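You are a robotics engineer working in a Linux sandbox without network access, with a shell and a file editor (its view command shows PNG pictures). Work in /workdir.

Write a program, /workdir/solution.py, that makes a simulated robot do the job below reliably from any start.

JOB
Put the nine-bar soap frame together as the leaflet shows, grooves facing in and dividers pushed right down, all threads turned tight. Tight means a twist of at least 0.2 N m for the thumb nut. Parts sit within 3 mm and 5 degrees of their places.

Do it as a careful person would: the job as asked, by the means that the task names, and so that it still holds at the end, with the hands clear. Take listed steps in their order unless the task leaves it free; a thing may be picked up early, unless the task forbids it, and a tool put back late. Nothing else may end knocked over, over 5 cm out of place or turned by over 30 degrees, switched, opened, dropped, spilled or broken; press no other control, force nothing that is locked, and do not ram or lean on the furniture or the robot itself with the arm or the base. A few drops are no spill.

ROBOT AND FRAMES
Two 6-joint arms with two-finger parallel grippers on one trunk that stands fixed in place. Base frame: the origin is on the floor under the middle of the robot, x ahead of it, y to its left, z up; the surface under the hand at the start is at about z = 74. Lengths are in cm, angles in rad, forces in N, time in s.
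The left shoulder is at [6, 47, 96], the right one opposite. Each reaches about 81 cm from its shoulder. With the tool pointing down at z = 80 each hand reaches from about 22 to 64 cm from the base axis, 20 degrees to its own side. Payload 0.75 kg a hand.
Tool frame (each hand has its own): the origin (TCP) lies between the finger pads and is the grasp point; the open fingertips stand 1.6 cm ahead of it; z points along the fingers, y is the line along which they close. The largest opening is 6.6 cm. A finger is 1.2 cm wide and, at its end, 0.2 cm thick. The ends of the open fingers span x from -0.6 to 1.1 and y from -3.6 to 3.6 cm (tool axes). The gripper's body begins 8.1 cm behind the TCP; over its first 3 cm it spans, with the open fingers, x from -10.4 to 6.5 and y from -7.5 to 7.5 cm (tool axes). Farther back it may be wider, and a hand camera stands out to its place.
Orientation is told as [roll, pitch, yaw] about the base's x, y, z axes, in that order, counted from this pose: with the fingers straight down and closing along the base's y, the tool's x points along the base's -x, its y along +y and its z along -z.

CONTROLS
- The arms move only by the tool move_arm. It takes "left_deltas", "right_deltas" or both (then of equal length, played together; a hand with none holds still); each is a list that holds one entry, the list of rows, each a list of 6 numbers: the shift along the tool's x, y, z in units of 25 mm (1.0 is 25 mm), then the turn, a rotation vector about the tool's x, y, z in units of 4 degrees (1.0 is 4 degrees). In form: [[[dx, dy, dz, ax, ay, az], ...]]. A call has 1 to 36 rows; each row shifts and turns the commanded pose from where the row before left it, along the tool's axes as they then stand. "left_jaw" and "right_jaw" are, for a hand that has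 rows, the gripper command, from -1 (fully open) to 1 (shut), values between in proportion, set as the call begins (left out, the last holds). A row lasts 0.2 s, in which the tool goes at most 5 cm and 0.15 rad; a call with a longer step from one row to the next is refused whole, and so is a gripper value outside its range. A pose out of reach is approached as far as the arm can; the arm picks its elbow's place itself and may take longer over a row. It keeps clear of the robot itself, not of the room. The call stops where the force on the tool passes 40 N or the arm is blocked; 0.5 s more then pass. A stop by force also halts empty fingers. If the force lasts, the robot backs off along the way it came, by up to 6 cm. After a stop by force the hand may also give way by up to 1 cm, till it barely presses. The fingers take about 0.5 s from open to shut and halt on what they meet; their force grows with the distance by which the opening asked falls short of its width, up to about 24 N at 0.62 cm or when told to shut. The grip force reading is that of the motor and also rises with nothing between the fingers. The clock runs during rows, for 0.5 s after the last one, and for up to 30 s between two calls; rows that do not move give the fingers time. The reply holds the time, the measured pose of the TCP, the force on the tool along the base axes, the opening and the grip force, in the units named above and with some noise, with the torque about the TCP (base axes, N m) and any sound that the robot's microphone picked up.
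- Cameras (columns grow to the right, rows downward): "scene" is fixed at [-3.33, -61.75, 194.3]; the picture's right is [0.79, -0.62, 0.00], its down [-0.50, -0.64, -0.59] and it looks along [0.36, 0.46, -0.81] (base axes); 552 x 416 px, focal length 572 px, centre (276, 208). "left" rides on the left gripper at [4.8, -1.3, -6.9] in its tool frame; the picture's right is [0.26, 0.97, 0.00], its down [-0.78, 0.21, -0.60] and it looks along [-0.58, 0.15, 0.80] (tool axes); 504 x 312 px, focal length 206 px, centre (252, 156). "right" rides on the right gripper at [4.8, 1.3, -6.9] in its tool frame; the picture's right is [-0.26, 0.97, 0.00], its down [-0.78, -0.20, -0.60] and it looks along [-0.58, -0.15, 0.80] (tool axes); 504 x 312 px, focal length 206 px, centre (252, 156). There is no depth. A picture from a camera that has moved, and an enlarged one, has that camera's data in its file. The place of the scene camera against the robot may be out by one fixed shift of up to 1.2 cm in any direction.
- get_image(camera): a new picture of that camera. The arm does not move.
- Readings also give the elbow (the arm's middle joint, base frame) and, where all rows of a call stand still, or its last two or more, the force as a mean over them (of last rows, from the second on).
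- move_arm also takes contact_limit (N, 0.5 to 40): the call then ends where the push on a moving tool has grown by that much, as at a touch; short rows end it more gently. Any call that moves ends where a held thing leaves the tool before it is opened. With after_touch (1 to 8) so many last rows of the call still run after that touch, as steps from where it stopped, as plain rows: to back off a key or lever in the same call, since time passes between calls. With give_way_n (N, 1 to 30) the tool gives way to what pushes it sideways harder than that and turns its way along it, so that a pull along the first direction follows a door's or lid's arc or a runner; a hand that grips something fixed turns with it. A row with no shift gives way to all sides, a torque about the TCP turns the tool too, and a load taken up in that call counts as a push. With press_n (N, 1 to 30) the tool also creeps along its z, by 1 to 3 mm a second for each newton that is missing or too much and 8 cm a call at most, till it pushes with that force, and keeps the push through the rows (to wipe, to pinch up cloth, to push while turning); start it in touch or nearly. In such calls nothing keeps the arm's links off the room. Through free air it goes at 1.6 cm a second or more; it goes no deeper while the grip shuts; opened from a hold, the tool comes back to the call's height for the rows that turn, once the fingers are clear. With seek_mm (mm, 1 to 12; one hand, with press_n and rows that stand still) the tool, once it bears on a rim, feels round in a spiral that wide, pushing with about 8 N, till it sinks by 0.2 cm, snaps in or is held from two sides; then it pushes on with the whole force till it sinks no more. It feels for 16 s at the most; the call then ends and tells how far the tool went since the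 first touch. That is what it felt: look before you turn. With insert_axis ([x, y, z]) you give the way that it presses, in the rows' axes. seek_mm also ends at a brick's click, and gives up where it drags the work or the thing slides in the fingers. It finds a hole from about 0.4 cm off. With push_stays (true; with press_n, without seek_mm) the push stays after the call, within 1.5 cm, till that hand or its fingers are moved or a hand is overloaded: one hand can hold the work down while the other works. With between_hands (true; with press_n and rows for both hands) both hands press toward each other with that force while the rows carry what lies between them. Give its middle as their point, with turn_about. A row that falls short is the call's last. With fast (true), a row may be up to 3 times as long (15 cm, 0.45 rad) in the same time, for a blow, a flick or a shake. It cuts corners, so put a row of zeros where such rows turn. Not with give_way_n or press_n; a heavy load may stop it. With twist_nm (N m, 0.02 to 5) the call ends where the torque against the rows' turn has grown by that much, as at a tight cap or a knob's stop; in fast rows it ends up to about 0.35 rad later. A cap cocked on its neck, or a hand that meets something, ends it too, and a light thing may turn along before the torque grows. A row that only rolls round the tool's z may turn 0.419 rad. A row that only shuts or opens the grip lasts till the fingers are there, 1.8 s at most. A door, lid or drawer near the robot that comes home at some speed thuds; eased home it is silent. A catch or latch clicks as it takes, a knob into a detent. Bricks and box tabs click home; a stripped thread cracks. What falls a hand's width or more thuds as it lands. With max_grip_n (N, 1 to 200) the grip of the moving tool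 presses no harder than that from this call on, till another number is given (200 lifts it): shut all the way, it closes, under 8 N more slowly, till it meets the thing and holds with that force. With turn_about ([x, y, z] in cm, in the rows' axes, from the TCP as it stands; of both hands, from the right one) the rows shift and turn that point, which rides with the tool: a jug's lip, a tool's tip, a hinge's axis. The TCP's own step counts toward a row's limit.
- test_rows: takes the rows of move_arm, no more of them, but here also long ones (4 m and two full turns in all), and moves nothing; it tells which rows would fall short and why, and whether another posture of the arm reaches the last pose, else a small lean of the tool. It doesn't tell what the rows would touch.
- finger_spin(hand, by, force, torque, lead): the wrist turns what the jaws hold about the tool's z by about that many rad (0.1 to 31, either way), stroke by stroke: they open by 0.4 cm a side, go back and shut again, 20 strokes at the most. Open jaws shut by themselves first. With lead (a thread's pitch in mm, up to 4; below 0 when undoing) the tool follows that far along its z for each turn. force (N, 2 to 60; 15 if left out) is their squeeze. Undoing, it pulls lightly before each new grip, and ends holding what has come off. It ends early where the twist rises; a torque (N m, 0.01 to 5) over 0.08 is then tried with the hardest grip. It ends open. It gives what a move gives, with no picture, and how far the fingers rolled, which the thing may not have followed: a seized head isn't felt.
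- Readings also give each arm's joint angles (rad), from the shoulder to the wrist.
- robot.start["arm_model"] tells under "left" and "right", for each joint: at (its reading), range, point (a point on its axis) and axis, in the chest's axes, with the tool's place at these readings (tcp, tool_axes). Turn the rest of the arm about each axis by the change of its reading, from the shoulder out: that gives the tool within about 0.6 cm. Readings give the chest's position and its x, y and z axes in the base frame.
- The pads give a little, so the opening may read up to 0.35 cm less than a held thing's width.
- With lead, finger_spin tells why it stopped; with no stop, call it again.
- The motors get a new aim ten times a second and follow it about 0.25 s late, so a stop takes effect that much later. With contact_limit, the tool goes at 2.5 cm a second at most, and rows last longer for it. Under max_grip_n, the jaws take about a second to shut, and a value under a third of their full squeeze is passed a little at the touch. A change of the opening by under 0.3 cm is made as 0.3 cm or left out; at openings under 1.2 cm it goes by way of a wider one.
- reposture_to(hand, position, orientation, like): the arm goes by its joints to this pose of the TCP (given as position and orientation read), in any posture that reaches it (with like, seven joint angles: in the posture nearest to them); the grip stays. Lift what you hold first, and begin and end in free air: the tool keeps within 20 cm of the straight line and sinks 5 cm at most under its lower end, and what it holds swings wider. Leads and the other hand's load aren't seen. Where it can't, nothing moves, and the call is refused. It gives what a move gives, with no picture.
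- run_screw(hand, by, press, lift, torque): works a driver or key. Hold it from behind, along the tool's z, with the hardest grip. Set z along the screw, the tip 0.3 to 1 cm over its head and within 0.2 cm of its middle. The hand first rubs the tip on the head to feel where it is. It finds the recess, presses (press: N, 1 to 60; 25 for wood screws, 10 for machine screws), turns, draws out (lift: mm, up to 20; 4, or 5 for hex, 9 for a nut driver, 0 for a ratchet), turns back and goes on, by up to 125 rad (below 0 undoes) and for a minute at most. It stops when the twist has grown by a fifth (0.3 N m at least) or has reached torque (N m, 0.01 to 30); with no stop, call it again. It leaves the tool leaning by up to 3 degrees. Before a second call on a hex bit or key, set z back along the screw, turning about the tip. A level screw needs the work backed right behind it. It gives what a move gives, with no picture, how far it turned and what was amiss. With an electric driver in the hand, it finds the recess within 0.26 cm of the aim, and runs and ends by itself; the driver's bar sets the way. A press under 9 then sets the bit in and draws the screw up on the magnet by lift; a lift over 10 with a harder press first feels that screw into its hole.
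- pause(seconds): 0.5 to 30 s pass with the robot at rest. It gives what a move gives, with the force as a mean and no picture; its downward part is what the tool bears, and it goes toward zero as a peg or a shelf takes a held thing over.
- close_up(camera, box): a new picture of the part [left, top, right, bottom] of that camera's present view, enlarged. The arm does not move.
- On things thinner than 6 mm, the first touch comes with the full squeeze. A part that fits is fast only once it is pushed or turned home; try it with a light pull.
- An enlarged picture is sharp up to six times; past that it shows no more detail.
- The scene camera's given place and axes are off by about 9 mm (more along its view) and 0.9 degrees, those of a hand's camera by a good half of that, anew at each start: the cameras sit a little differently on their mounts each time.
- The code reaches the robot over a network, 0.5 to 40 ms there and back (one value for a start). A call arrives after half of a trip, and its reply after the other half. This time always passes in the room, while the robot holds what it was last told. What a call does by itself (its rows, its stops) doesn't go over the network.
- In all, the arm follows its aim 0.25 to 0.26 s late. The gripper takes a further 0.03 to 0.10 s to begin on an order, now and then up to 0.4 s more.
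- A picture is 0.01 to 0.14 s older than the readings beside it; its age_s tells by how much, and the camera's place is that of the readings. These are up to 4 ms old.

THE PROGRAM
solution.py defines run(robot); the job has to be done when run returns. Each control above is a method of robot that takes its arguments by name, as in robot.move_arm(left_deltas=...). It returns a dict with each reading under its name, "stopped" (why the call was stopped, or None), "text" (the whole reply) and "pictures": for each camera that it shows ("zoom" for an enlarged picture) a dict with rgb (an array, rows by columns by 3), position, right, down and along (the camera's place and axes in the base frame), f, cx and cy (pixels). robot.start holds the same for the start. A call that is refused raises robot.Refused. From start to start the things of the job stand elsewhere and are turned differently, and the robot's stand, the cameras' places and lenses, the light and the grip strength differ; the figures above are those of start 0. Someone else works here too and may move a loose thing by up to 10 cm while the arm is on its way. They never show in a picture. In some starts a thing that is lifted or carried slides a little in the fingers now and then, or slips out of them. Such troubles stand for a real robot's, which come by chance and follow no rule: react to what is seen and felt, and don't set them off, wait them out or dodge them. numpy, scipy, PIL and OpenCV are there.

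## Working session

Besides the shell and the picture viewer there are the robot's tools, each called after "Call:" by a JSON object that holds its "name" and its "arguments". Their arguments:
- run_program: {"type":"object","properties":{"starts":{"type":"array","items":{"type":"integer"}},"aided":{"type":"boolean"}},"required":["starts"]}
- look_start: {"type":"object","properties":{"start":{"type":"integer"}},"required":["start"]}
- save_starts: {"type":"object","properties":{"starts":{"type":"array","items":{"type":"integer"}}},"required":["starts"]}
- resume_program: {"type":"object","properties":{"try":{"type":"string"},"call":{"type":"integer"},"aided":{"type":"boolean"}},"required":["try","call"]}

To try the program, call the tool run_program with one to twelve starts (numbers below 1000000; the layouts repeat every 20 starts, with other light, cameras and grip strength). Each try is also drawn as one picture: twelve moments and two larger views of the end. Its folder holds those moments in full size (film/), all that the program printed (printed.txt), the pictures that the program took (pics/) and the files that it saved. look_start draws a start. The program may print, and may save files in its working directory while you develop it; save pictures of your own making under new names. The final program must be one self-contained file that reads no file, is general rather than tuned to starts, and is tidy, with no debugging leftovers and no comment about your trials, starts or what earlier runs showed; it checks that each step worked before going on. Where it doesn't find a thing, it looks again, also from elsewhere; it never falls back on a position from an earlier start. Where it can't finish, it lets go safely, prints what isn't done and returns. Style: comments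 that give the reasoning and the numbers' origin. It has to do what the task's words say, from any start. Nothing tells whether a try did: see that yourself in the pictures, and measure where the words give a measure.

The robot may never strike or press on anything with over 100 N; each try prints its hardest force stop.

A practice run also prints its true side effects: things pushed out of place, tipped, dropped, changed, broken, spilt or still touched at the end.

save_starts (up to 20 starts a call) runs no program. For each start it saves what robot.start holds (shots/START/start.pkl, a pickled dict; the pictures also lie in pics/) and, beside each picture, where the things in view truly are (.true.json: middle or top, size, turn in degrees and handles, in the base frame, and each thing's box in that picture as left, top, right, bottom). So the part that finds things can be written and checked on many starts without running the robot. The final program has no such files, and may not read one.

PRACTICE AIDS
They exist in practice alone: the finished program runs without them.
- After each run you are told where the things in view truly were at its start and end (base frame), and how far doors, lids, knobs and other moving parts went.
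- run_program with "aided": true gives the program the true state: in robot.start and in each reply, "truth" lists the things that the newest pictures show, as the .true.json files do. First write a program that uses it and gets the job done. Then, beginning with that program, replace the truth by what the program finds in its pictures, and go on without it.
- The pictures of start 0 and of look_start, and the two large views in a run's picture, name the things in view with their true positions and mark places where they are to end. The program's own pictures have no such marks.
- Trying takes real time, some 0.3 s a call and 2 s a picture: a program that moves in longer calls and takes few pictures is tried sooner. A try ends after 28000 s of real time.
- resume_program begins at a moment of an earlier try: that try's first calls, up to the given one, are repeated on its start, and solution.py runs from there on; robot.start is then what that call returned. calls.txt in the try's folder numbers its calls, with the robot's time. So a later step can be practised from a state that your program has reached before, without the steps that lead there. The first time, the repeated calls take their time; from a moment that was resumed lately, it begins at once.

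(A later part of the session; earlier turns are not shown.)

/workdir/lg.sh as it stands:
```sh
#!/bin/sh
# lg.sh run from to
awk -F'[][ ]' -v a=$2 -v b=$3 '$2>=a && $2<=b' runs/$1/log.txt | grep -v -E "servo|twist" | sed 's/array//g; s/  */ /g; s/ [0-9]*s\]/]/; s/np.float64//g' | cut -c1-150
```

Call:
{"name": "run_program", "arguments": {"starts": [240,241,243,244,245,246,248,249,251,254,255,264], "aided": true}}

```text
start 240: the program ran to its end; ended at 1918 s after 1075 calls; force stops 0; side effects: none; picture: runs/038_start240/film.png
truly, at the start (base frame, cm): frame base middle [51.7, -1.7, 78.4], turned 170.0 degrees; frame side middle [53.2, 30.9, 77.1], turned -88.0 degrees; frame side middle [57.6, 31.0, 77.1], turned -88.0 degrees; frame end middle [53.8, -27.5, 77.1], turned -90.0 degrees; frame end middle [58.2, -27.5, 77.1], turned -90.0 degrees; long divider middle [45.6, 30.7, 76.9], turned -88.0 degrees; long divider middle [49.2, 30.8, 76.9], turned -88.0 degrees; cross divider middle [46.2, -27.5, 76.9], turned -90.0 degrees; cross divider middle [49.8, -27.5, 76.9], turned -90.0 degrees; clamp bar middle [41.4, 30.5, 76.2], turned -88.0 degrees; clamp bar middle [30.6, 28.8, 74.6], turned -95.0 degrees; thumb nut middle [32.0, -6.2, 74.8], turned -146.0 degrees; thumb nut middle [39.7, -25.1, 75.6], turned 90.0 degrees; thumb nut middle [38.5, -30.6, 75.6], turned -5.0 degrees; thumb nut middle [69.7, -37.5, 74.8], turned -123.0 degrees; short parts rack middle [48.2, -27.5, 75.1], turned -90.0 degrees
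truly, at the end (base frame, cm): frame base middle [38.8, 1.4, 78.4], turned 177.0 degrees; frame side middle [39.2, 9.5, 77.9], turned -3.0 degrees; frame side middle [38.4, -6.6, 77.9], turned 177.0 degrees; frame end middle [28.4, 2.0, 77.9], turned 87.0 degrees; frame end middle [49.2, 0.9, 77.9], turned -93.0 degrees; long divider middle [38.9, 4.1, 78.1], turned -3.0 degrees; long divider middle [38.7, -1.0, 78.1], turned -3.0 degrees; cross divider middle [35.4, 1.7, 78.1], turned -93.0 degrees; cross divider middle [42.2, 1.4, 78.1], turned -93.0 degrees; clamp bar middle [38.5, -6.7, 80.8], turned -3.0 degrees; clamp bar middle [39.1, 9.4, 80.8], turned -3.0 degrees; thumb nut middle [26.6, -6.0, 82.2], turned 129.0 degrees; thumb nut middle [50.2, -7.2, 82.2], turned -4.0 degrees; thumb nut middle [27.4, 10.1, 82.2], turned -22.0 degrees; thumb nut middle [51.0, 8.9, 82.2], turned -138.0 degrees; long parts rack middle [47.6, 30.7, 75.1], turned -88.0 degrees
The frame is together and all nuts are tight.
 ])}
[1072 1934s] tight 39.5 [0.29 0.3  0.46] [ 0.01 -0.01  0.06] TRUE [51.0, 8.9, 82.2] y-138.0 t0
[1072 1935s] checkpoint t 1906.9
[1075 1938s] end

start 241: the program ran to its end; ended at 1535 s after 851 calls; force stops 0; side effects: none; picture: runs/038_start241/film.png
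truly, at the start (base frame, cm): frame base middle [51.2, -0.5, 78.4], turned -90.0 degrees; frame side middle [53.6, 29.5, 77.1], turned -88.0 degrees; frame side middle [58.0, 29.7, 77.1], turned -88.0 degrees; frame end middle [53.8, -27.5, 77.1], turned -90.0 degrees; frame end middle [58.2, -27.5, 77.1], turned -90.0 degrees; long divider middle [46.0, 29.3, 76.9], turned -88.0 degrees; long divider middle [49.6, 29.4, 76.9], turned -88.0 degrees; cross divider middle [46.2, -27.5, 76.9], turned -90.0 degrees; cross divider middle [49.8, -27.5, 76.9], turned -90.0 degrees; clamp bar middle [41.9, 29.1, 76.2], turned -88.0 degrees; clamp bar middle [34.0, 21.1, 75.2], turned -105.0 degrees; thumb nut middle [66.3, -13.3, 74.8], turned -130.0 degrees; thumb nut middle [39.7, -25.1, 75.6], turned 90.0 degrees; thumb nut middle [39.7, -29.9, 75.6], turned 90.0 degrees; thumb nut middle [51.6, -40.2, 74.8], turned -4.0 degrees; long parts rack middle [48.0, 29.3, 75.1], turned -88.0 degrees
truly, at the end (base frame, cm): frame base middle [37.9, -3.1, 78.4], turned -90.0 degrees; frame side middle [29.8, -3.1, 77.9], turned 90.0 degrees; frame end middle [38.0, -13.6, 77.9], turned -180.0 degrees; frame end middle [37.9, 7.4, 77.9], turned 0.0 degrees; long divider middle [35.3, -3.1, 78.1], turned -90.0 degrees; long divider middle [40.4, -3.1, 78.1], turned 90.0 degrees; cross divider middle [37.9, -6.5, 78.1], turned -180.0 degrees; cross divider middle [37.8, 0.2, 78.1], turned 0.0 degrees; clamp bar middle [46.0, -3.2, 80.8], turned 90.0 degrees; clamp bar middle [29.9, -3.2, 80.8], turned -90.0 degrees; thumb nut middle [29.8, -15.0, 82.2], turned -1.0 degrees; thumb nut middle [29.8, 8.6, 82.2], turned 64.0 degrees; long parts rack middle [47.9, 29.3, 75.1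], turned -88.0 degrees; short parts rack middle [47.9, -27.5, 75.1], turned -90.0 degrees
The frame is together and all nuts are tight.
4, 209.  ])}
[847 1688s] tight 39.8 [0.28 0.35 0.46] [0.03 0.02 0.03] TRUE [29.8, 8.6, 82.2] y64.0 t0
[847 1688s] checkpoint t 1520.3
[851 1692s] end

start 243: the program ran to its end; ended at 1635 s after 881 calls; force stops 0; side effects: none; picture: runs/038_start243/film.png
truly, at the start (base frame, cm): frame base middle [45.6, -15.9, 78.4], turned -93.0 degrees; frame side middle [48.8, 14.7, 77.1], turned -92.0 degrees; frame side middle [53.2, 14.6, 77.1], turned -92.0 degrees; frame end middle [48.8, -42.5, 77.1], turned -90.0 degrees; frame end middle [53.2, -42.5, 77.1], turned -90.0 degrees; long divider middle [41.2, 15.0, 76.9], turned -92.0 degrees; long divider middle [44.8, 14.9, 76.9], turned -92.0 degrees; cross divider middle [41.2, -42.5, 76.9], turned -90.0 degrees; cross divider middle [44.8, -42.5, 76.9], turned -90.0 degrees; clamp bar middle [37.0, 15.1, 76.2], turned -92.0 degrees; clamp bar middle [28.7, 7.0, 75.0], turned -87.0 degrees; thumb nut middle [28.6, -16.5, 74.8], turned -21.0 degrees; thumb nut middle [34.7, -40.1, 75.6], turned 90.0 degrees; thumb nut middle [33.9, -48.1, 75.6], turned 157.0 degrees; thumb nut middle [53.5, -57.1, 74.8], turned 97.0 degrees; long parts rack middle [43.2, 14.9, 75.1], turned -92.0 degrees
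truly, at the end (base frame, cm): frame base middle [32.9, -13.7, 78.4], turned -92.0 degrees; frame side middle [41.0, -13.9, 77.9], turned -92.0 degrees; frame end middle [32.7, -24.2, 77.9], turned 178.0 degrees; frame end middle [33.2, -3.3, 77.9], turned -1.0 degrees; long divider middle [30.4, -13.6, 78.1], turned 89.0 degrees; long divider middle [35.5, -13.8, 78.1], turned -91.0 degrees; cross divider middle [32.9, -17.0, 78.1], turned 179.0 degrees; cross divider middle [33.1, -10.3, 78.1], turned 179.0 degrees; clamp bar middle [41.1, -13.8, 80.8], turned -92.0 degrees; clamp bar middle [25.0, -13.5, 80.8], turned 89.0 degrees; thumb nut middle [41.3, -2.1, 82.2], turned -57.0 degrees; thumb nut middle [40.6, -25.7, 82.2], turned 16.0 degrees; thumb nut middle [24.6, -25.3, 82.2], turned 84.0 degrees; thumb nut middle [25.2, -1.7, 82.2], turned 108.0 degrees; short parts rack middle [43.3, -42.5, 75.1], turned -90.0 degrees; long parts rack middle [43.0, 15.0, 75.1], turned -92.0 degrees
The frame is together and all nuts are tight.
 227.  ])}
[877 1663s] tight 39.6 [0.18 0.31 0.36] [0.05 0.   0.03] TRUE [25.2, -1.7, 82.2] y108.0 t0
[877 1663s] checkpoint t 1618.3
[881 1668s] end

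start 244: the program ran to its end; ended at 1713 s after 935 calls; force stops 0; side effects: none; picture: runs/038_start244/film.png
truly, at the start (base frame, cm): frame base middle [46.6, 3.4, 78.4], turned -177.0 degrees; frame side middle [49.5, 30.3, 77.1], turned -91.0 degrees; frame side middle [53.9, 30.3, 77.1], turned -91.0 degrees; frame end middle [48.8, -22.5, 77.1], turned -90.0 degrees; frame end middle [53.2, -22.5, 77.1], turned -90.0 degrees; long divider middle [41.9, 30.5, 76.9], turned -91.0 degrees; long divider middle [45.5, 30.4, 76.9], turned -91.0 degrees; cross divider middle [41.2, -22.5, 76.9], turned -90.0 degrees; cross divider middle [44.8, -22.5, 76.9], turned -90.0 degrees; clamp bar middle [37.7, 30.5, 76.2], turned -91.0 degrees; clamp bar middle [29.2, 35.0, 75.0], turned 81.0 degrees; thumb nut middle [27.3, -6.8, 74.8], turned -19.0 degrees; thumb nut middle [34.7, -20.1, 75.6], turned 90.0 degrees; thumb nut middle [34.7, -24.9, 75.6], turned 90.0 degrees; thumb nut middle [41.9, -35.8, 74.8], turned 25.0 degrees; short parts rack middle [43.2, -22.5, 75.1], turned -90.0 degrees
truly, at the end (base frame, cm): frame base middle [35.8, 2.1, 78.4], turned -180.0 degrees; frame side middle [35.8, 10.2, 77.9], turned 0.0 degrees; frame side middle [35.9, -5.9, 77.9], turned -180.0 degrees; frame end middle [46.3, 2.2, 77.9], turned -90.0 degrees; frame end middle [25.4, 2.1, 77.9], turned 90.0 degrees; long divider middle [35.9, 4.7, 78.1], turned 0.0 degrees; long divider middle [35.9, -0.4, 78.1], turned 1.0 degrees; cross divider middle [32.5, 2.2, 78.1], turned -90.0 degrees; cross divider middle [39.2, 2.2, 78.1], turned -90.0 degrees; clamp bar middle [35.7, 10.2, 80.8], turned 0.0 degrees; clamp bar middle [36.0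, -6.0, 80.8], turned -180.0 degrees; thumb nut middle [24.0, 10.1, 82.2], turned 133.0 degrees; thumb nut middle [24.1, -6.0, 82.2], turned 56.0 degrees; thumb nut middle [47.7, -5.9, 82.2], turned 32.0 degrees; thumb nut middle [47.6, 10.2, 82.2], turned -50.0 degrees; long parts rack middle [44.0, 30.4, 75.1], turned -91.0 degrees
The frame is together and all nuts are tight.
 195.  ])}
[932 1659s] tight 39.6 [0.3  0.32 0.38] [0.01 0.01 0.01] TRUE [47.6, 10.2, 82.2] y-50.0 t0
[932 1659s] checkpoint t 1697.7
[935 1663s] end

start 245: the program ran to its end; ended at 1605 s after 917 calls; force stops 0; side effects: none; picture: runs/038_start245/film.png
truly, at the start (base frame, cm): frame base middle [49.5, -15.5, 78.4], turned -82.0 degrees; frame side middle [50.1, 14.6, 77.1], turned -92.0 degrees; frame side middle [54.5, 14.5, 77.1], turned -92.0 degrees; frame end middle [48.8, -42.5, 77.1], turned -90.0 degrees; frame end middle [53.2, -42.5, 77.1], turned -90.0 degrees; long divider middle [42.5, 14.9, 76.9], turned -92.0 degrees; long divider middle [46.1, 14.8, 76.9], turned -92.0 degrees; cross divider middle [41.2, -42.5, 76.9], turned -90.0 degrees; cross divider middle [44.8, -42.5, 76.9], turned -90.0 degrees; clamp bar middle [38.3, 15.0, 76.2], turned -92.0 degrees; clamp bar middle [31.5, 15.1, 75.7], turned -81.0 degrees; thumb nut middle [31.0, -8.7, 74.8], turned 173.0 degrees; thumb nut middle [34.7, -40.1, 75.6], turned 90.0 degrees; thumb nut middle [34.7, -44.9, 75.6], turned 90.0 degrees; thumb nut middle [37.8, -59.7, 74.8], turned 99.0 degrees; long parts rack middle [44.5, 14.8, 75.1], turned -92.0 degrees
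truly, at the end (base frame, cm): frame base middle [33.0, -13.8, 78.4], turned -91.0 degrees; frame side middle [24.9, -13.7, 77.9], turned 90.0 degrees; frame side middle [41.0, -13.8, 77.9], turned -91.0 degrees; frame end middle [32.9, -24.3, 77.9], turned 179.0 degrees; frame end middle [33.1, -3.3, 77.9], turned -1.0 degrees; long divider middle [30.5, -13.7, 78.1], turned 89.0 degrees; long divider middle [35.5, -13.7, 78.1], turned -91.0 degrees; cross divider middle [33.0, -17.1, 78.1], turned 179.0 degrees; cross divider middle [33.1, -10.4, 78.1], turned 179.0 degrees; clamp bar middle [41.1, -13.8, 80.8], turned -91.0 degrees; clamp bar middle [25.0, -13.8, 80.8], turned 89.0 degrees; thumb nut middle [41.1, -2.1, 82.2], turned -14.0 degrees; thumb nut middle [25.0, -1.9, 82.2], turned -114.0 degrees; thumb nut middle [24.8, -25.5, 82.2], turned 33.0 degrees; thumb nut middle [40.9, -25.7, 82.2], turned 109.0 degrees; short parts rack middle [43.2, -42.5, 75.1], turned -90.0 degrees
The frame is together and all nuts are tight.
231.  ])}
[914 1664s] tight 42.9 [0.25 0.31 0.43] [0.02 0.02 0.06] TRUE [25.0, -1.9, 82.2] y-114.0 t0
[914 1664s] checkpoint t 1593.7
[917 1668s] end

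start 246: the program ran to its end; ended at 1689 s after 932 calls; force stops 0; side effects: none; picture: runs/038_start246/film.png
truly, at the start (base frame, cm): frame base middle [51.2, -0.5, 78.4], turned -90.0 degrees; frame side middle [53.6, 29.7, 77.1], turned -86.0 degrees; frame side middle [57.9, 30.0, 77.1], turned -86.0 degrees; frame end middle [53.8, -27.5, 77.1], turned -90.0 degrees; frame end middle [58.2, -27.5, 77.1], turned -90.0 degrees; long divider middle [46.0, 29.2, 76.9], turned -86.0 degrees; long divider middle [49.6, 29.4, 76.9], turned -86.0 degrees; cross divider middle [46.2, -27.5, 76.9], turned -90.0 degrees; cross divider middle [49.8, -27.5, 76.9], turned -90.0 degrees; clamp bar middle [41.8, 28.9, 76.2], turned -86.0 degrees; clamp bar middle [33.2, 20.6, 74.6], turned -86.0 degrees; thumb nut middle [37.1, -17.9, 75.6], turned -119.0 degrees; thumb nut middle [39.7, -25.1, 75.6], turned 90.0 degrees; thumb nut middle [39.7, -29.9, 75.6], turned 90.0 degrees; thumb nut middle [32.5, -32.8, 74.8], turned -67.0 degrees; long parts rack middle [48.0, 29.3, 75.1], turned -86.0 degrees
truly, at the end (base frame, cm): frame base middle [38.0, -2.4, 78.4], turned -91.0 degrees; frame side middle [46.1, -2.5, 77.9], turned -91.0 degrees; frame side middle [30.0, -2.4, 77.9], turned 89.0 degrees; frame end middle [38.0, -12.9, 77.9], turned 180.0 degrees; frame end middle [38.2, 8.0, 77.9], turned 0.0 degrees; long divider middle [35.6, -2.4, 78.1], turned -91.0 degrees; long divider middle [40.7, -2.5, 78.1], turned 89.0 degrees; cross divider middle [38.1, -5.8, 78.1], turned 179.0 degrees; cross divider middle [38.1, 0.9, 78.1], turned -1.0 degrees; clamp bar middle [46.2, -2.5, 80.8], turned 89.0 degrees; clamp bar middle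 [30.1, -2.4, 80.8], turned -91.0 degrees; thumb nut middle [29.8, -14.1, 82.2], turned 177.0 degrees; thumb nut middle [30.1, 9.5, 82.2], turned 47.0 degrees; thumb nut middle [45.9, -14.3, 82.2], turned 23.0 degrees; thumb nut middle [46.2, 9.3, 82.2], turned 143.0 degrees; long parts rack middle [48.0, 29.3, 75.1], turned -86.0 degrees
The frame is together and all nuts are tight.
9, 260.  ])}
[929 1675s] tight 39.3 [0.22 0.24 0.39] [0.03 0.03 0.04] TRUE [30.1, 9.5, 82.2] y47.0 t0
[929 1675s] checkpoint t 1672.0
[932 1680s] end

start 248: the program ran to its end; ended at 1821 s after 1043 calls; force stops 0; side effects: none; picture: runs/038_start248/film.png
truly, at the start (base frame, cm): frame base middle [48.4, -12.0, 78.4], turned 11.0 degrees; frame side middle [48.9, 18.8, 77.1], turned -106.0 degrees; frame side middle [53.1, 17.5, 77.1], turned -106.0 degrees; frame end middle [48.8, -37.5, 77.1], turned -90.0 degrees; frame end middle [53.2, -37.5, 77.1], turned -90.0 degrees; long divider middle [41.6, 20.9, 76.9], turned -106.0 degrees; long divider middle [45.0, 19.9, 76.9], turned -106.0 degrees; cross divider middle [41.2, -37.5, 76.9], turned -90.0 degrees; cross divider middle [44.8, -37.5, 76.9], turned -90.0 degrees; clamp bar middle [37.5, 22.1, 76.2], turned -106.0 degrees; clamp bar middle [33.7, 23.2, 76.2], turned -106.0 degrees; thumb nut middle [29.5, -20.0, 74.8], turned 147.0 degrees; thumb nut middle [34.7, -35.1, 75.6], turned 90.0 degrees; thumb nut middle [34.7, -39.9, 75.6], turned 90.0 degrees; thumb nut middle [36.3, -53.1, 74.8], turned -89.0 degrees; long parts rack middle [43.5, 20.3, 75.1], turned -106.0 degrees
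truly, at the end (base frame, cm): frame base middle [37.5, -7.5, 78.4], turned -20.0 degrees; frame side middle [40.2, 0.1, 77.9], turned -20.0 degrees; frame side middle [34.7, -15.1, 77.9], turned 160.0 degrees; frame end middle [47.3, -11.0, 77.9], turned -110.0 degrees; frame end middle [27.7, -3.9, 77.9], turned 70.0 degrees; long divider middle [38.3, -5.0, 78.1], turned -20.0 degrees; long divider middle [36.6, -9.8, 78.1], turned 160.0 degrees; cross divider middle [34.3, -6.3, 78.1], turned -110.0 degrees; cross divider middle [40.6, -8.5, 78.1], turned -110.0 degrees; clamp bar middle [34.9, -15.1, 80.8], turned -20.0 degrees; clamp bar middle [40.2, 0.0, 80.8], turned -20.0 degrees; thumb nut middle [23.7, -11.1, 82.2], turned 68.0 degrees; thumb nut middle [51.3, -3.9, 82.2], turned 176.0 degrees; thumb nut middle [29.1, 4.1, 82.2], turned -151.0 degrees; short parts rack middle [43.1, -37.5, 75.1], turned -90.0 degrees; long parts rack middle [43.4, 20.4, 75.1], turned -106.0 degrees
The frame is together and all nuts are tight.
 ])}
[1040 1830s] tight 39.0 [0.12 0.22 0.42] [-0.    0.06  0.12] TRUE [51.3, -3.9, 82.2] y176.0 t0
[1040 1830s] checkpoint t 1807.5
[1043 1834s] end

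start 249: the program ran to its end; ended at 2093 s after 1209 calls; force stops 0; side effects: none; picture: runs/038_start249/film.png
truly, at the start (base frame, cm): frame base middle [57.2, -7.6, 78.4], turned 171.0 degrees; frame side middle [59.0, 22.9, 77.1], turned -86.0 degrees; frame side middle [63.4, 23.2, 77.1], turned -86.0 degrees; frame end middle [58.8, -32.5, 77.1], turned -90.0 degrees; frame end middle [63.2, -32.5, 77.1], turned -90.0 degrees; long divider middle [51.4, 22.4, 76.9], turned -86.0 degrees; long divider middle [55.0, 22.6, 76.9], turned -86.0 degrees; cross divider middle [51.2, -32.5, 76.9], turned -90.0 degrees; cross divider middle [54.8, -32.5, 76.9], turned -90.0 degrees; clamp bar middle [47.3, 22.1, 76.2], turned -86.0 degrees; clamp bar middle [41.5, 27.0, 76.2], turned -87.0 degrees; thumb nut middle [51.3, -48.3, 74.8], turned 66.0 degrees; thumb nut middle [44.7, -30.1, 75.6], turned 90.0 degrees; thumb nut middle [44.7, -34.9, 75.6], turned 90.0 degrees; thumb nut middle [37.0, -29.7, 74.8], turned 60.0 degrees; long parts rack middle [53.4, 22.5, 75.1], turned -86.0 degrees
truly, at the end (base frame, cm): frame base middle [44.9, -3.9, 78.4], turned 174.0 degrees; frame side middle [45.8, 4.1, 77.9], turned -6.0 degrees; frame side middle [44.1, -12.0, 77.9], turned 174.0 degrees; frame end middle [34.5, -2.8, 77.9], turned 84.0 degrees; frame end middle [55.2, -5.1, 77.9], turned -96.0 degrees; long divider middle [45.2, -1.3, 78.1], turned 174.0 degrees; long divider middle [44.6, -6.4, 78.1], turned -6.0 degrees; cross divider middle [41.6, -3.5, 78.1], turned -96.0 degrees; cross divider middle [48.3, -4.2, 78.1], turned 84.0 degrees; clamp bar middle [45.7, 4.0, 80.8], turned -6.0 degrees; clamp bar middle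 [44.1, -12.0, 80.8], turned 173.0 degrees; thumb nut middle [55.7, -13.2, 82.2], turned 21.0 degrees; thumb nut middle [34.0, 5.4, 82.2], turned -133.0 degrees; thumb nut middle [32.3, -10.6, 82.2], turned 26.0 degrees; thumb nut middle [57.5, 2.8, 82.2], turned 66.0 degrees; short parts rack middle [53.2, -32.5, 75.1], turned -90.0 degrees
The frame is together and all nuts are tight.
 306.  ])}
[1206 1960s] tight 3.9 [0.13 0.24 0.41] [0.02 0.09 0.01] TRUE [57.5, 2.8, 82.2] y66.0 t0
[1206 1960s] checkpoint t 2079.8
[1209 1963s] end

start 251: the program ran to its end; ended at 1749 s after 950 calls; force stops 0; side effects: none; picture: runs/038_start251/film.png
truly, at the start (base frame, cm): frame base middle [50.3, -1.6, 78.4], turned -89.0 degrees; frame side middle [53.1, 28.7, 77.1], turned -94.0 degrees; frame side middle [57.5, 28.4, 77.1], turned -94.0 degrees; frame end middle [53.8, -27.5, 77.1], turned -90.0 degrees; frame end middle [58.2, -27.5, 77.1], turned -90.0 degrees; long divider middle [45.5, 29.3, 76.9], turned -94.0 degrees; long divider middle [49.1, 29.0, 76.9], turned -94.0 degrees; cross divider middle [46.2, -27.5, 76.9], turned -90.0 degrees; cross divider middle [49.8, -27.5, 76.9], turned -90.0 degrees; clamp bar middle [41.3, 29.6, 76.2], turned -94.0 degrees; clamp bar middle [32.0, 28.5, 75.0], turned 77.0 degrees; thumb nut middle [32.8, -2.1, 74.8], turned 63.0 degrees; thumb nut middle [39.7, -25.1, 75.6], turned 90.0 degrees; thumb nut middle [39.7, -29.9, 75.6], turned 90.0 degrees; thumb nut middle [41.6, -44.7, 74.8], turned 90.0 degrees; short parts rack middle [48.2, -27.5, 75.1], turned -90.0 degrees
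truly, at the end (base frame, cm): frame base middle [38.3, -2.4, 78.4], turned -90.0 degrees; frame side middle [46.3, -2.4, 77.9], turned -90.0 degrees; frame side middle [30.2, -2.4, 77.9], turned 90.0 degrees; frame end middle [38.3, -12.9, 77.9], turned 180.0 degrees; frame end middle [38.4, 8.1, 77.9], turned 0.0 degrees; long divider middle [35.8, -2.5, 78.1], turned -90.0 degrees; long divider middle [40.9, -2.5, 78.1], turned 90.0 degrees; cross divider middle [38.3, -5.8, 78.1], turned 180.0 degrees; cross divider middle [38.3, 0.9, 78.1], turned 0.0 degrees; clamp bar middle [30.3, -2.5, 80.8], turned -90.0 degrees; clamp bar middle [46.4, -2.4, 80.8], turned -90.0 degrees; thumb nut middle [46.4, 9.3, 82.2], turned -8.0 degrees; thumb nut middle [30.3, 9.4, 82.2], turned 92.0 degrees; thumb nut middle [30.2, -14.2, 82.2], turned 24.0 degrees; thumb nut middle [46.3, -14.3, 82.2], turned 49.0 degrees; long parts rack middle [47.5, 29.2, 75.1], turned -94.0 degrees
The frame is together and all nuts are tight.
2, 181.  ])}
[947 1811s] tight 45.0 [0.22 0.33 0.41] [0.01 0.02 0.05] TRUE [30.3, 9.4, 82.2] y92.0 t0
[947 1811s] checkpoint t 1732.1
[950 1816s] end

start 254: the program ran to its end; ended at 1604 s after 884 calls; force stops 0; side effects: none; picture: runs/038_start254/film.png
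truly, at the start (base frame, cm): frame base middle [50.7, 4.8, 78.4], turned -91.0 degrees; frame side middle [53.0, 34.2, 77.1], turned -91.0 degrees; frame side middle [57.4, 34.2, 77.1], turned -91.0 degrees; frame end middle [53.8, -22.5, 77.1], turned -90.0 degrees; frame end middle [58.2, -22.5, 77.1], turned -90.0 degrees; long divider middle [45.4, 34.4, 76.9], turned -91.0 degrees; long divider middle [49.0, 34.3, 76.9], turned -91.0 degrees; cross divider middle [46.2, -22.5, 76.9], turned -90.0 degrees; cross divider middle [49.8, -22.5, 76.9], turned -90.0 degrees; clamp bar middle [41.2, 34.5, 76.2], turned -91.0 degrees; clamp bar middle [37.2, 34.6, 76.2], turned -91.0 degrees; thumb nut middle [36.0, -31.8, 75.6], turned -29.0 degrees; thumb nut middle [39.7, -20.1, 75.6], turned 90.0 degrees; thumb nut middle [39.7, -24.9, 75.6], turned 90.0 degrees; thumb nut middle [34.2, -25.1, 75.0], turned -165.0 degrees; short parts rack middle [48.2, -22.5, 75.1], turned -90.0 degrees
truly, at the end (base frame, cm): frame base middle [39.2, 2.6, 78.4], turned -86.0 degrees; frame side middle [47.2, 3.3, 77.9], turned -86.0 degrees; frame side middle [31.2, 2.0, 77.9], turned 94.0 degrees; frame end middle [40.0, -7.8, 77.9], turned -176.0 degrees; frame end middle [38.4, 13.0, 77.9], turned 4.0 degrees; long divider middle [36.6, 2.4, 78.1], turned -85.0 degrees; long divider middle [41.7, 2.8, 78.1], turned -85.0 degrees; cross divider middle [39.4, -0.7, 78.1], turned -175.0 degrees; cross divider middle [39.0, 6.0, 78.1], turned -175.0 degrees; clamp bar middle [47.3, 3.2, 80.8], turned -86.0 degrees; clamp bar middle [31.3, 1.9, 80.8], turned -86.0 degrees; thumb nut middle [48.1, -8.5, 82.2], turned -92.0 degrees; thumb nut middle [32.1, -9.8, 82.2],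 turned 4.0 degrees; thumb nut middle [30.2, 13.7, 82.2], turned -100.0 degrees; thumb nut middle [46.3, 15.0, 82.2], turned -86.0 degrees; long parts rack middle [47.3, 34.4, 75.1], turned -91.0 degrees
The frame is together and all nuts are tight.
218.  ])}
[880 1643s] tight 39.5 [0.27 0.33 0.44] [0.03 0.02 0.04] TRUE [30.2, 13.7, 82.2] y-100.0 t0
[880 1643s] checkpoint t 1588.2
[884 1647s] end

start 255: the program ran to its end; ended at 1544 s after 858 calls; force stops 0; side effects: none; picture: runs/038_start255/film.png
truly, at the start (base frame, cm): frame base middle [51.2, -0.5, 78.4], turned -90.0 degrees; frame side middle [53.8, 29.5, 77.1], turned -90.0 degrees; frame side middle [58.2, 29.5, 77.1], turned -90.0 degrees; frame end middle [53.8, -27.5, 77.1], turned -90.0 degrees; frame end middle [58.2, -27.5, 77.1], turned -90.0 degrees; long divider middle [46.2, 29.5, 76.9], turned -90.0 degrees; long divider middle [49.8, 29.5, 76.9], turned -90.0 degrees; cross divider middle [46.2, -27.5, 76.9], turned -90.0 degrees; cross divider middle [49.8, -27.5, 76.9], turned -90.0 degrees; clamp bar middle [42.0, 29.5, 76.2], turned -90.0 degrees; clamp bar middle [33.9, 17.4, 75.5], turned -104.0 degrees; thumb nut middle [32.1, -39.4, 74.8], turned 153.0 degrees; thumb nut middle [39.7, -25.1, 75.6], turned 90.0 degrees; thumb nut middle [39.7, -29.9, 75.6], turned 90.0 degrees; thumb nut middle [42.2, -47.7, 74.8], turned -145.0 degrees; short parts rack middle [48.2, -27.5, 75.1], turned -90.0 degrees
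truly, at the end (base frame, cm): frame base middle [38.2, -3.1, 78.4], turned -91.0 degrees; frame side middle [46.3, -3.2, 77.9], turned -91.0 degrees; frame side middle [30.1, -2.9, 77.9], turned 89.0 degrees; frame end middle [38.0, -13.6, 77.9], turned 179.0 degrees; frame end middle [38.4, 7.4, 77.9], turned -1.0 degrees; long divider middle [35.7, -3.0, 78.1], turned -91.0 degrees; long divider middle [40.8, -3.1, 78.1], turned 89.0 degrees; cross divider middle [38.2, -6.4, 78.1], turned 179.0 degrees; cross divider middle [38.3, 0.3, 78.1], turned 179.0 degrees; clamp bar middle [46.3, -3.3, 80.8], turned 89.0 degrees; clamp bar middle [30.2, -3.1, 80.8], turned -91.0 degrees; thumb nut middle [46.0, -15.0, 82.2], turned 87.0 degrees; thumb nut middle [46.4, 8.6, 82.2], turned 10.0 degrees; thumb nut middle [30.3, 8.8, 82.2], turned 75.0 degrees; thumb nut middle [29.9, -14.8, 82.2], turned -178.0 degrees; long parts rack middle [48.2, 29.5, 75.1], turned -90.0 degrees
The frame is together and all nuts are tight.
2, 199.  ])}
[855 1562s] tight 39.1 [0.26 0.32 0.4 ] [0.02 0.01 0.05] TRUE [30.3, 8.8, 82.2] y75.0 t0
[855 1562s] checkpoint t 1529.8
[858 1567s] end

start 264: the program ran to its end; ended at 1861 s after 994 calls; force stops 0; side effects: none; picture: runs/038_start264/film.png
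truly, at the start (base frame, cm): frame base middle [46.6, 3.4, 78.4], turned -177.0 degrees; frame side middle [49.5, 30.3, 77.1], turned -91.0 degrees; frame side middle [53.9, 30.3, 77.1], turned -91.0 degrees; frame end middle [48.8, -22.5, 77.1], turned -90.0 degrees; frame end middle [53.2, -22.5, 77.1], turned -90.0 degrees; long divider middle [41.9, 30.4, 76.9], turned -91.0 degrees; long divider middle [45.5, 30.4, 76.9], turned -91.0 degrees; cross divider middle [41.2, -22.5, 76.9], turned -90.0 degrees; cross divider middle [44.8, -22.5, 76.9], turned -90.0 degrees; clamp bar middle [37.7, 30.5, 76.2], turned -91.0 degrees; clamp bar middle [29.3, 35.0, 75.0], turned 81.0 degrees; thumb nut middle [27.3, -6.8, 74.8], turned -19.0 degrees; thumb nut middle [34.7, -20.1, 75.6], turned 90.0 degrees; thumb nut middle [34.7, -24.9, 75.6], turned 90.0 degrees; thumb nut middle [41.9, -35.8, 74.8], turned 25.0 degrees; long parts rack middle [43.9, 30.4, 75.1], turned -91.0 degrees
truly, at the end (base frame, cm): frame base middle [36.2, 2.6, 78.4], turned -177.0 degrees; frame side middle [35.8, 10.6, 77.9], turned 3.0 degrees; frame side middle [36.6, -5.5, 77.9], turned -177.0 degrees; frame end middle [46.6, 3.2, 77.9], turned -87.0 degrees; frame end middle [25.8, 2.1, 77.9], turned 93.0 degrees; long divider middle [36.1, 5.2, 78.1], turned 3.0 degrees; long divider middle [36.4, 0.1, 78.1], turned 3.0 degrees; cross divider middle [32.9, 2.5, 78.1], turned -87.0 degrees; cross divider middle [39.6, 2.8, 78.1], turned -87.0 degrees; clamp bar middle [35.7, 10.5, 80.8], turned 3.0 degrees; clamp bar middle [36.7, -5.5, 80.8], turned 3.0 degrees; thumb nut middle [23.9, 10.0, 82.2], turned 42.0 degrees; thumb nut middle [24.8, -6.1, 82.2], turned 48.0 degrees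; thumb nut middle [47.5, 11.3, 82.2], turned -1.0 degrees; thumb nut middle [48.4, -4.8, 82.2], turned -36.0 degrees; long parts rack middle [43.9, 30.4, 75.1], turned -91.0 degrees
The frame is together and all nuts are tight.
, 187.  ])}
[991 1913s] tight 39.5 [0.3  0.33 0.35] [0.04 0.01 0.03] TRUE [47.5, 11.3, 82.2] y-1.0 t0
[991 1913s] checkpoint t 1847.7
[994 1918s] end
```

```bash
cd /workdir; grep TROUBLE runs/038_*/log.txt | cut -c6-170; ./lg.sh 038_start248 0 2000 | grep -E "base goal|pull|base at|tighten|tight |seated bar|seated side|seated end"; ./lg.sh 038_start249 900 2000 | grep -E "TROUB|tighten|tight "
```

```text
038_start240/log.txt:[417 838s] TROUBLE the bar has turned in the fingers so that it cannot be put in
038_start240/log.txt:[442 916s] TROUBLE the arm was stopped: stopped in row 17 (right hand): the held thing left the tool; the commanded pose is now the measured one
038_start243/log.txt:[71 409s] TROUBLE a nut is not where it was
038_start245/log.txt:[95 364s] TROUBLE the side has turned in the fingers so that it cannot be put in
038_start249/log.txt:[1142 1898s] TROUBLE the left hand stays 1.7 cm short of [57.  2. 84.]
038_start251/log.txt:[440 915s] TROUBLE the bar has turned in the fingers so that it cannot be put in
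038_start254/log.txt:[500 1001s] TROUBLE a nut is not where it was
038_start264/log.txt:[22 325s] TROUBLE the nut lies otherwise than it seemed from afar
038_start264/log.txt:[399 943s] TROUBLE the arm was stopped: stopped in row 7 (left hand): the held thing left the tool; the commanded pose is now the measured one
038_start264/log.txt:[573 1292s] TROUBLE a nut is not where it was
[20] base goal [36.01 -4.13 74. ] [ 0. 0. -15.] [nut]
[41] base goal [36.01 -4.15 74. ] [ 0. 0. -15.] []
[53] pull [-10.85 7.14 -0.41] [1.43, 1.43]
[54] pull [-0.22 0.43 0. ] [1.43, 1.43]
[61] base at [37.35 -5.54 73.99] -12.706911450023316
[61] base goal False []
[97] seated side [-0.06 0.03 0.02 -0.06 0.04 0.03] TRUE [39.5, 2.4, 77.9] y-12.0 t0
[166] seated side [0.02 0.02 0.03 0.02 0.07 0.03] TRUE [36.0, -13.3, 77.9] y167.0 t0
[200] seated end [-0.1 0.03 0.03 -0.1 0.08 0.03] TRUE [27.5, -3.1, 77.9] y77.0 t0
[232] seated end [ 0.07 -0.04 0.05 0.07 -0.02 0.04] TRUE [47.9, -7.6, 77.9] y-103.0 t0
[405] seated bar [-0.03 0.02 0.03 -0.03 -0.03 0.05] TRUE [39.5, 2.5, 80.8] y-12.0 t0
[462] seated bar [-0.09 -0. 0.07 -0.09 -0.04 0.08] TRUE [36.1, -13.2, 80.8] y-12.0 t0
[614] tighten right [0.35 0. 2.2 ] [ 0. 180. 0.] 5.76 0.6459726186250805
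[684] tight 40.1 [0.2 0.3 0.44] [-0.01 0. 0.02] TRUE [24.5, -11.3, 82.2] y76.0 t0
[684] tighten left [0.35 0. 2.2 ] [ 0. 180. 0.] 5.76 0.65
[758] tight 40.1 [0.22 0.27 0.37] [-0.01 0.02 0.06] TRUE [28.1, 4.8, 82.2] y-144.0 t0
[758] tighten right [0.35 0. 2.2 ] [ 0. 180. 0.] 5.76 0.6189776516068122
[828] tight 39.6 [0.2 0.3 0.36] [-0. 0.01 0.02] TRUE [47.4, -16.4, 82.2] y29.0 t0
[828] tighten right [-0.47 0. 2.47] [ 0. 150. 0.] 1.57 0.635955821842245
[1040] tight 39.0 [0.12 0.22 0.42] [-0. 0.06 0.12] TRUE [51.3, -3.9, 82.2] y176.0 t0
[902] tight 39.0 [0.23 0.25 0.39] [ 0.07 -0.14 -0.05] TRUE [55.5, -13.3, 82.2] y22.0 t0
[902] tighten left [-0.63 0. 2.46] [ 0. 144. 0.] 1.22 0.6254435079585932
[1142] TROUBLE the left hand stays 1.7 cm short of [57. 2. 84.]
[1147] tighten left [-0.63 0. 2.46] [ 0. 144. 0.] 0.7 0.10178428843470044
[1206] tight 3.9 [0.13 0.24 0.41] [0.02 0.09 0.01] TRUE [57.5, 2.8, 82.2] y66.0 t0
```

```bash
cd /workdir && ./lg.sh 038_start240 385 520; echo; ./lg.sh 038_start245 75 140; echo; ./lg.sh 038_start251 410 490
```

```text
[385] judged {base: ([ 0.87, 0.85, 1134. ]), bar: ([ 0.97, 0.97, 364. ])}
[385] over bar [-0.07 -0.07 5.39 -0.07 -0.12 5.43]
[389] judged {base: ([ 0.88, 0.87, 1127. ]), bar: ([ 0.97, 0.95, 305. ])}
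[389] over bar [ 0.02 -0.08 3.21 0.02 -0.01 3.14]
[395] judged {base: ([ 0.87, 0.84, 1059. ]), bar: ([ 0.84, 0.78, 299. ])}
[395] entered [0.12 0.04 1.32 0.12 0.05 1.33]
[397] down [-0.02 0.13 -0.11 -0.02 0.16 0.14]
[403] judged {base: ([ 0.87, 0.86, 1258. ]), bar: ([ 0.86, 0.78, 237. ])}
[403] check False [0.01 0.15 0.05 0.01 0.11 0.07]
[403] seated bar [0.01 0.15 0.05 0.01 0.11 0.07] TRUE [38.7, 9.5, 80.8] y0.0 t0
[403] checkpoint t 683.2
[403] plan bar left 3.7 True [ 0.87 -0.38 2.12] [-166.62 -1.33 11.65]
[405] judged {base: ([ 0.89, 0.85, 215. ]), bar: ([ 1. , 0.94, 67. ])}
[407] judged {base: ([ 0.93, 0.72, 190. ]), bar: ([ 1. , 0.92, 58. ])}
[410] shut bar 1.98 [-0.1 -0.03 -0.04] [ 0.04 -0.07 -0.05]
[413] stand by right 0.7 True
[417] judged {base: ([ 0.87, 0.83, 1349. ]), bar: ([ 0.97, 0.95, 443. ])}
[417] over bar [-0.25 -0.23 4.89 -0.25 -0.24 4.81]
[417] TROUBLE the bar has turned in the fingers so that it cannot be put in
[418] plan bar left 8.2 False [ 0.8 -0.11 2.31] [-175.49 -0. 13.27]
[419] stand by right 0.76 True
[422] judged {base: ([ 0.81, 0.77, 1577. ]), bar: ([ 0.95, 0.94, 295. ])}
[430] judged {base: ([ 0.84, 0.8 , 2062. ]), bar: ([ 0.86, 0.85, 343. ])}
[430] put down bar [39.37 1.63 80.81] TRUE [38.9, 1.5, 80.8] y0.0 t0
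[430] checkpoint t 736.5
[430] plan bar right 0.8 True [1.56 0. 1.82] [ -0. -172. -0.]
[433] judged {base: ([ 0.8, 0.7, 565. ]), bar: ([ 0.76, 0.73, 61. ])}
[435] judged {base: ([ 0.78, 0.69, 624. ]), bar: ([ 0.73, 0.7 , 86. ])}
[440] shut bar 1.89 [-0.06 0.06 0.21] [-0.13 -0.11 0.03]
[442] stopped: stopped in row 17 (right hand): the held thing left the tool; the commanded pose is now the measured one
[442] TROUBLE the arm was stopped: stopped in row 17 (right hand): the held thing left the tool; the commanded pose is now the measured one
[451] relocated bar []
[451] plan bar right 0.2 True [0.35 0. 1.8 ] [ 0. 180. 0.]
[453] judged {base: ([ 0.88, 0.84, 719. ]), bar: ([ 0.91, 0.87, 63. ])}
[455] judged {base: ([ 0.87, 0.82, 737. ]), bar: ([ 0.97, 0.94, 75. ])}
[460] shut bar 1.89 [ 0.05 -0.03 -0.23] [ 0.19 0.27 -0.17]
[462] stand by left 0.7 True
[466] judged {base: ([ 0.83, 0.77, 1340. ]), bar: ([ 0.94, 0.93, 324. ])}
[466] over bar [ 0.03 -0.03 5.61 0.03 0.11 5.66]
[470] judged {base: ([ 0.8 , 0.73, 1294. ]), bar: ([ 0.95, 0.94, 316. ])}
[470] over bar [-0.06 0.16 3.55 -0.06 0.09 3.57]
[481] judged {base: ([ 0.8 , 0.75, 1293. ]), bar: ([ 0.96, 0.95, 326. ])}
[481] entered [-0.31 -0.05 2.62 -0.31 -0.07 2.63]
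[485] judged {base: ([ 0.79, 0.73, 1289. ]), bar: ([ 0.97, 0.97, 324. ])}
[485] over bar [-0.01 0.28 2.81 -0.01 0.26 2.66]
[489] judged {base: ([ 0.79, 0.74, 1295. ]), bar: ([ 0.96, 0.95, 327. ])}
[489] over bar [0.05 0.15 2.97 0.06 0.35 2.82]
[493] judged {base: ([ 0.8 , 0.75, 1296. ]), bar: ([ 0.97, 0.96, 328. ])}
[493] over bar [-0.07 0.09 2.89 -0.07 0.02 2.86]
[499] judged {base: ([ 0.8 , 0.76, 1218. ]), bar: ([ 0.85, 0.8 , 293. ])}
[499] entered [-0.1 0.09 1.28 -0.1 0.11 1.19]
[501] down [-0. -0.13 -0.05 -0. -0.14 0.14]
[507] judged {base: ([ 0.82, 0.76, 1442. ]), bar: ([ 0.9 , 0.87, 323. ])}
[507] check False [-0.1 0.02 0.05 -0.1 -0.02 0.09]
[507] seated bar [-0.1 0.02 0.05 -0.1 -0.02 0.09] TRUE [38.9, -6.5, 80.8] y0.0 t0
[507] checkpoint t 866.9
[507] plan nut right 0.0 True [0.25 0.25 2.1 ] [ 68.88 -166.3 -0. ]
[509] judged {base: ([ 0.99, 0.96, 131. ]), nut: ([ 0.99, 0.9 , 43. ])}
[511] judged {base: ([ 1. , 0.91, 52. ]), nut: ([ 0.96, 0.91, 50. ])}
[514] shut nut 2.42 [-0.03 0.03 -0.02] [ 0.1 -0.06 -0.15]
[517] stand by left 0.61 True
[520] judged {base: ([ 0.87, 0.8 , 629. ]), nut: ([ 0.89, 0.88, 168. ])}
[520] over nut [ 0.02 -0.18 4.24 0.02 -0.18 4.24]

[76] stand by right 0.71 True
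[80] judged {base: ([ 0.87, 0.82, 680. ]), side: ([ 0.89, 0.87, 357. ])}
[80] over side [-0.25 0.26 7.6 -0.25 0.16 7.9 ]
[84] judged {base: ([ 0.87, 0.82, 731. ]), side: ([ 0.92, 0.9 , 382. ])}
[84] over side [-0.06 0.03 5.09 -0.06 0.06 5.21]
[91] judged {base: ([ 0.84, 0.78, 744. ]), side: ([ 0.91, 0.78, 333. ])}
[91] entered [ 0.04 -0.1 3.63 0.08 -0.04 2.39]
[95] judged {base: ([ 0.86, 0.81, 694. ]), side: ([ 0.91, 0.73, 351. ])}
[95] over side [-0.05 -0.03 6.55 -0.03 -0. 5.52]
[95] TROUBLE the side has turned in the fingers so that it cannot be put in
[99] stand by right 0.61 True
[103] judged {base: ([ 0.86, 0.81, 102. ]), side: ([ 0.85, 0.85, 659. ])}
[112] judged {base: ([ 0.92, 0.86, 101. ]), side: ([ 0.78, 0.69, 656. ])}
[112] put down side [49.94 14.91 77.12] TRUE [50.1, 14.7, 77.1] y-92.0 t0
[112] checkpoint t 220.1
[112] base goal False []
[112] plan side left 3.6 True [-3.56 0. 4.27] [179.56 0. 12.56]
[116] judged {base: ([ 0.88, 0.83, 108. ]), side: ([ 0.98, 0.88, 98. ])}
[116] grooves 0.0 0
[118] judged {base: ([ 0.79, 0.75, 103. ]), side: ([ 0.94, 0.92, 144. ])}
[118] grooves 0.0 0
[122] shut side 1.03 [-0.04 -0. 0.12] [0.03 0.07 0.19]
[125] stand by right 0.71 True
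[129] judged {base: ([ 0.88, 0.83, 624. ]), side: ([ 0.94, 0.93, 342. ])}
[129] over side [-0.32 0.13 7.34 -0.31 0.07 7.61]
[133] judged {base: ([ 0.89, 0.85, 685. ]), side: ([ 0.95, 0.93, 323. ])}
[133] over side [-0.16 0.22 5.28 -0.16 0.11 5.37]

[416] judged {base: ([ 0.82, 0.78, 1673. ]), bar: ([ 0.93, 0.84, 516. ])}
[416] entered [0.09 0.03 1.51 0.09 0.05 1.41]
[418] down [-0.18 -0.04 0.01 -0.18 -0.01 0.22]
[424] judged {base: ([ 0.81, 0.8 , 2291. ]), bar: ([ 0.95, 0.95, 556. ])}
[424] check False [-0.12 0.04 0.06 -0.12 -0.06 0.04]
[424] seated bar [-0.12 0.04 0.06 -0.12 -0.06 0.04] TRUE [29.7, -2.8, 80.8] y-90.0 t0
[424] checkpoint t 723.9
[424] plan bar left 4.3 True [-2.56 -0.35 2.03] [-166.62 1.33 -11.65]
[426] judged {base: ([ 0.92, 0.87, 176. ]), bar: ([ 0.94, 0.92, 78. ])}
[428] judged {base: ([ 0.88, 0.86, 74. ]), bar: ([ 0.92, 0.91, 112. ])}
[433] shut bar 1.88 [-0.05 0.03 -0.03] [-0.06 -0.04 0.15]
[436] stand by right 0.78 True
[440] judged {base: ([ 0.84, 0.83, 1414. ]), bar: ([ 0.94, 0.93, 258. ])}
[440] over bar [-0.3 -0.03 4.56 -0.3 -0.03 4.79]
[440] TROUBLE the bar has turned in the fingers so that it cannot be put in
[442] plan bar left 11.0 False [-2.66 -0.08 2.1 ] [-175.78 0.19 -11.61]
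[444] stand by right 0.78 True
[448] wider bar [ 0.11 0.12 281. ] [ 0.74 0.68 250. ]
[448] judged {base: ([ 0.86, 0.79, 1660. ]), bar: ([ 0.74, 0.68, 250. ])}
[456] judged {base: ([ 0.83, 0.79, 2034. ]), bar: ([ 0.84, 0.82, 364. ])}
[456] put down bar [38.13 -2.89 80.82] TRUE [37.9, -2.7, 80.8] y-90.0 t0
[456] checkpoint t 818.5
[456] plan bar right 0.7 True [0.87 0. 1.92] [179.56 0. -12.56]
[459] judged {base: ([ 0.84, 0.72, 520. ]), bar: ([ 0.9 , 0.87, 54. ])}
[461] judged {base: ([ 0.84, 0.72, 571. ]), bar: ([ 0.96, 0.91, 66. ])}
[464] shut bar 1.88 [ 0.07 -0.08 0.03] [-0.01 0.13 0.13]
[466] stand by left 0.7 True
[470] judged {base: ([ 0.82, 0.81, 1626. ]), bar: ([ 0.97, 0.96, 502. ])}
[470] over bar [-0.18 0.2 6.26 -0.18 0.03 6.5 ]
[474] judged {base: ([ 0.83, 0.82, 1722. ]), bar: ([ 0.96, 0.92, 482. ])}
[474] over bar [ 0.03 -0.06 3.4 0.03 -0. 3.42]
[483] judged {base: ([ 0.79, 0.78, 1575. ]), bar: ([ 0.82, 0.8 , 436. ])}
[483] entered [0.04 0.13 1.58 0.04 0.08 1.5 ]
[485] down [-0.12 0.09 -0.03 -0.12 0.02 0.16]
```

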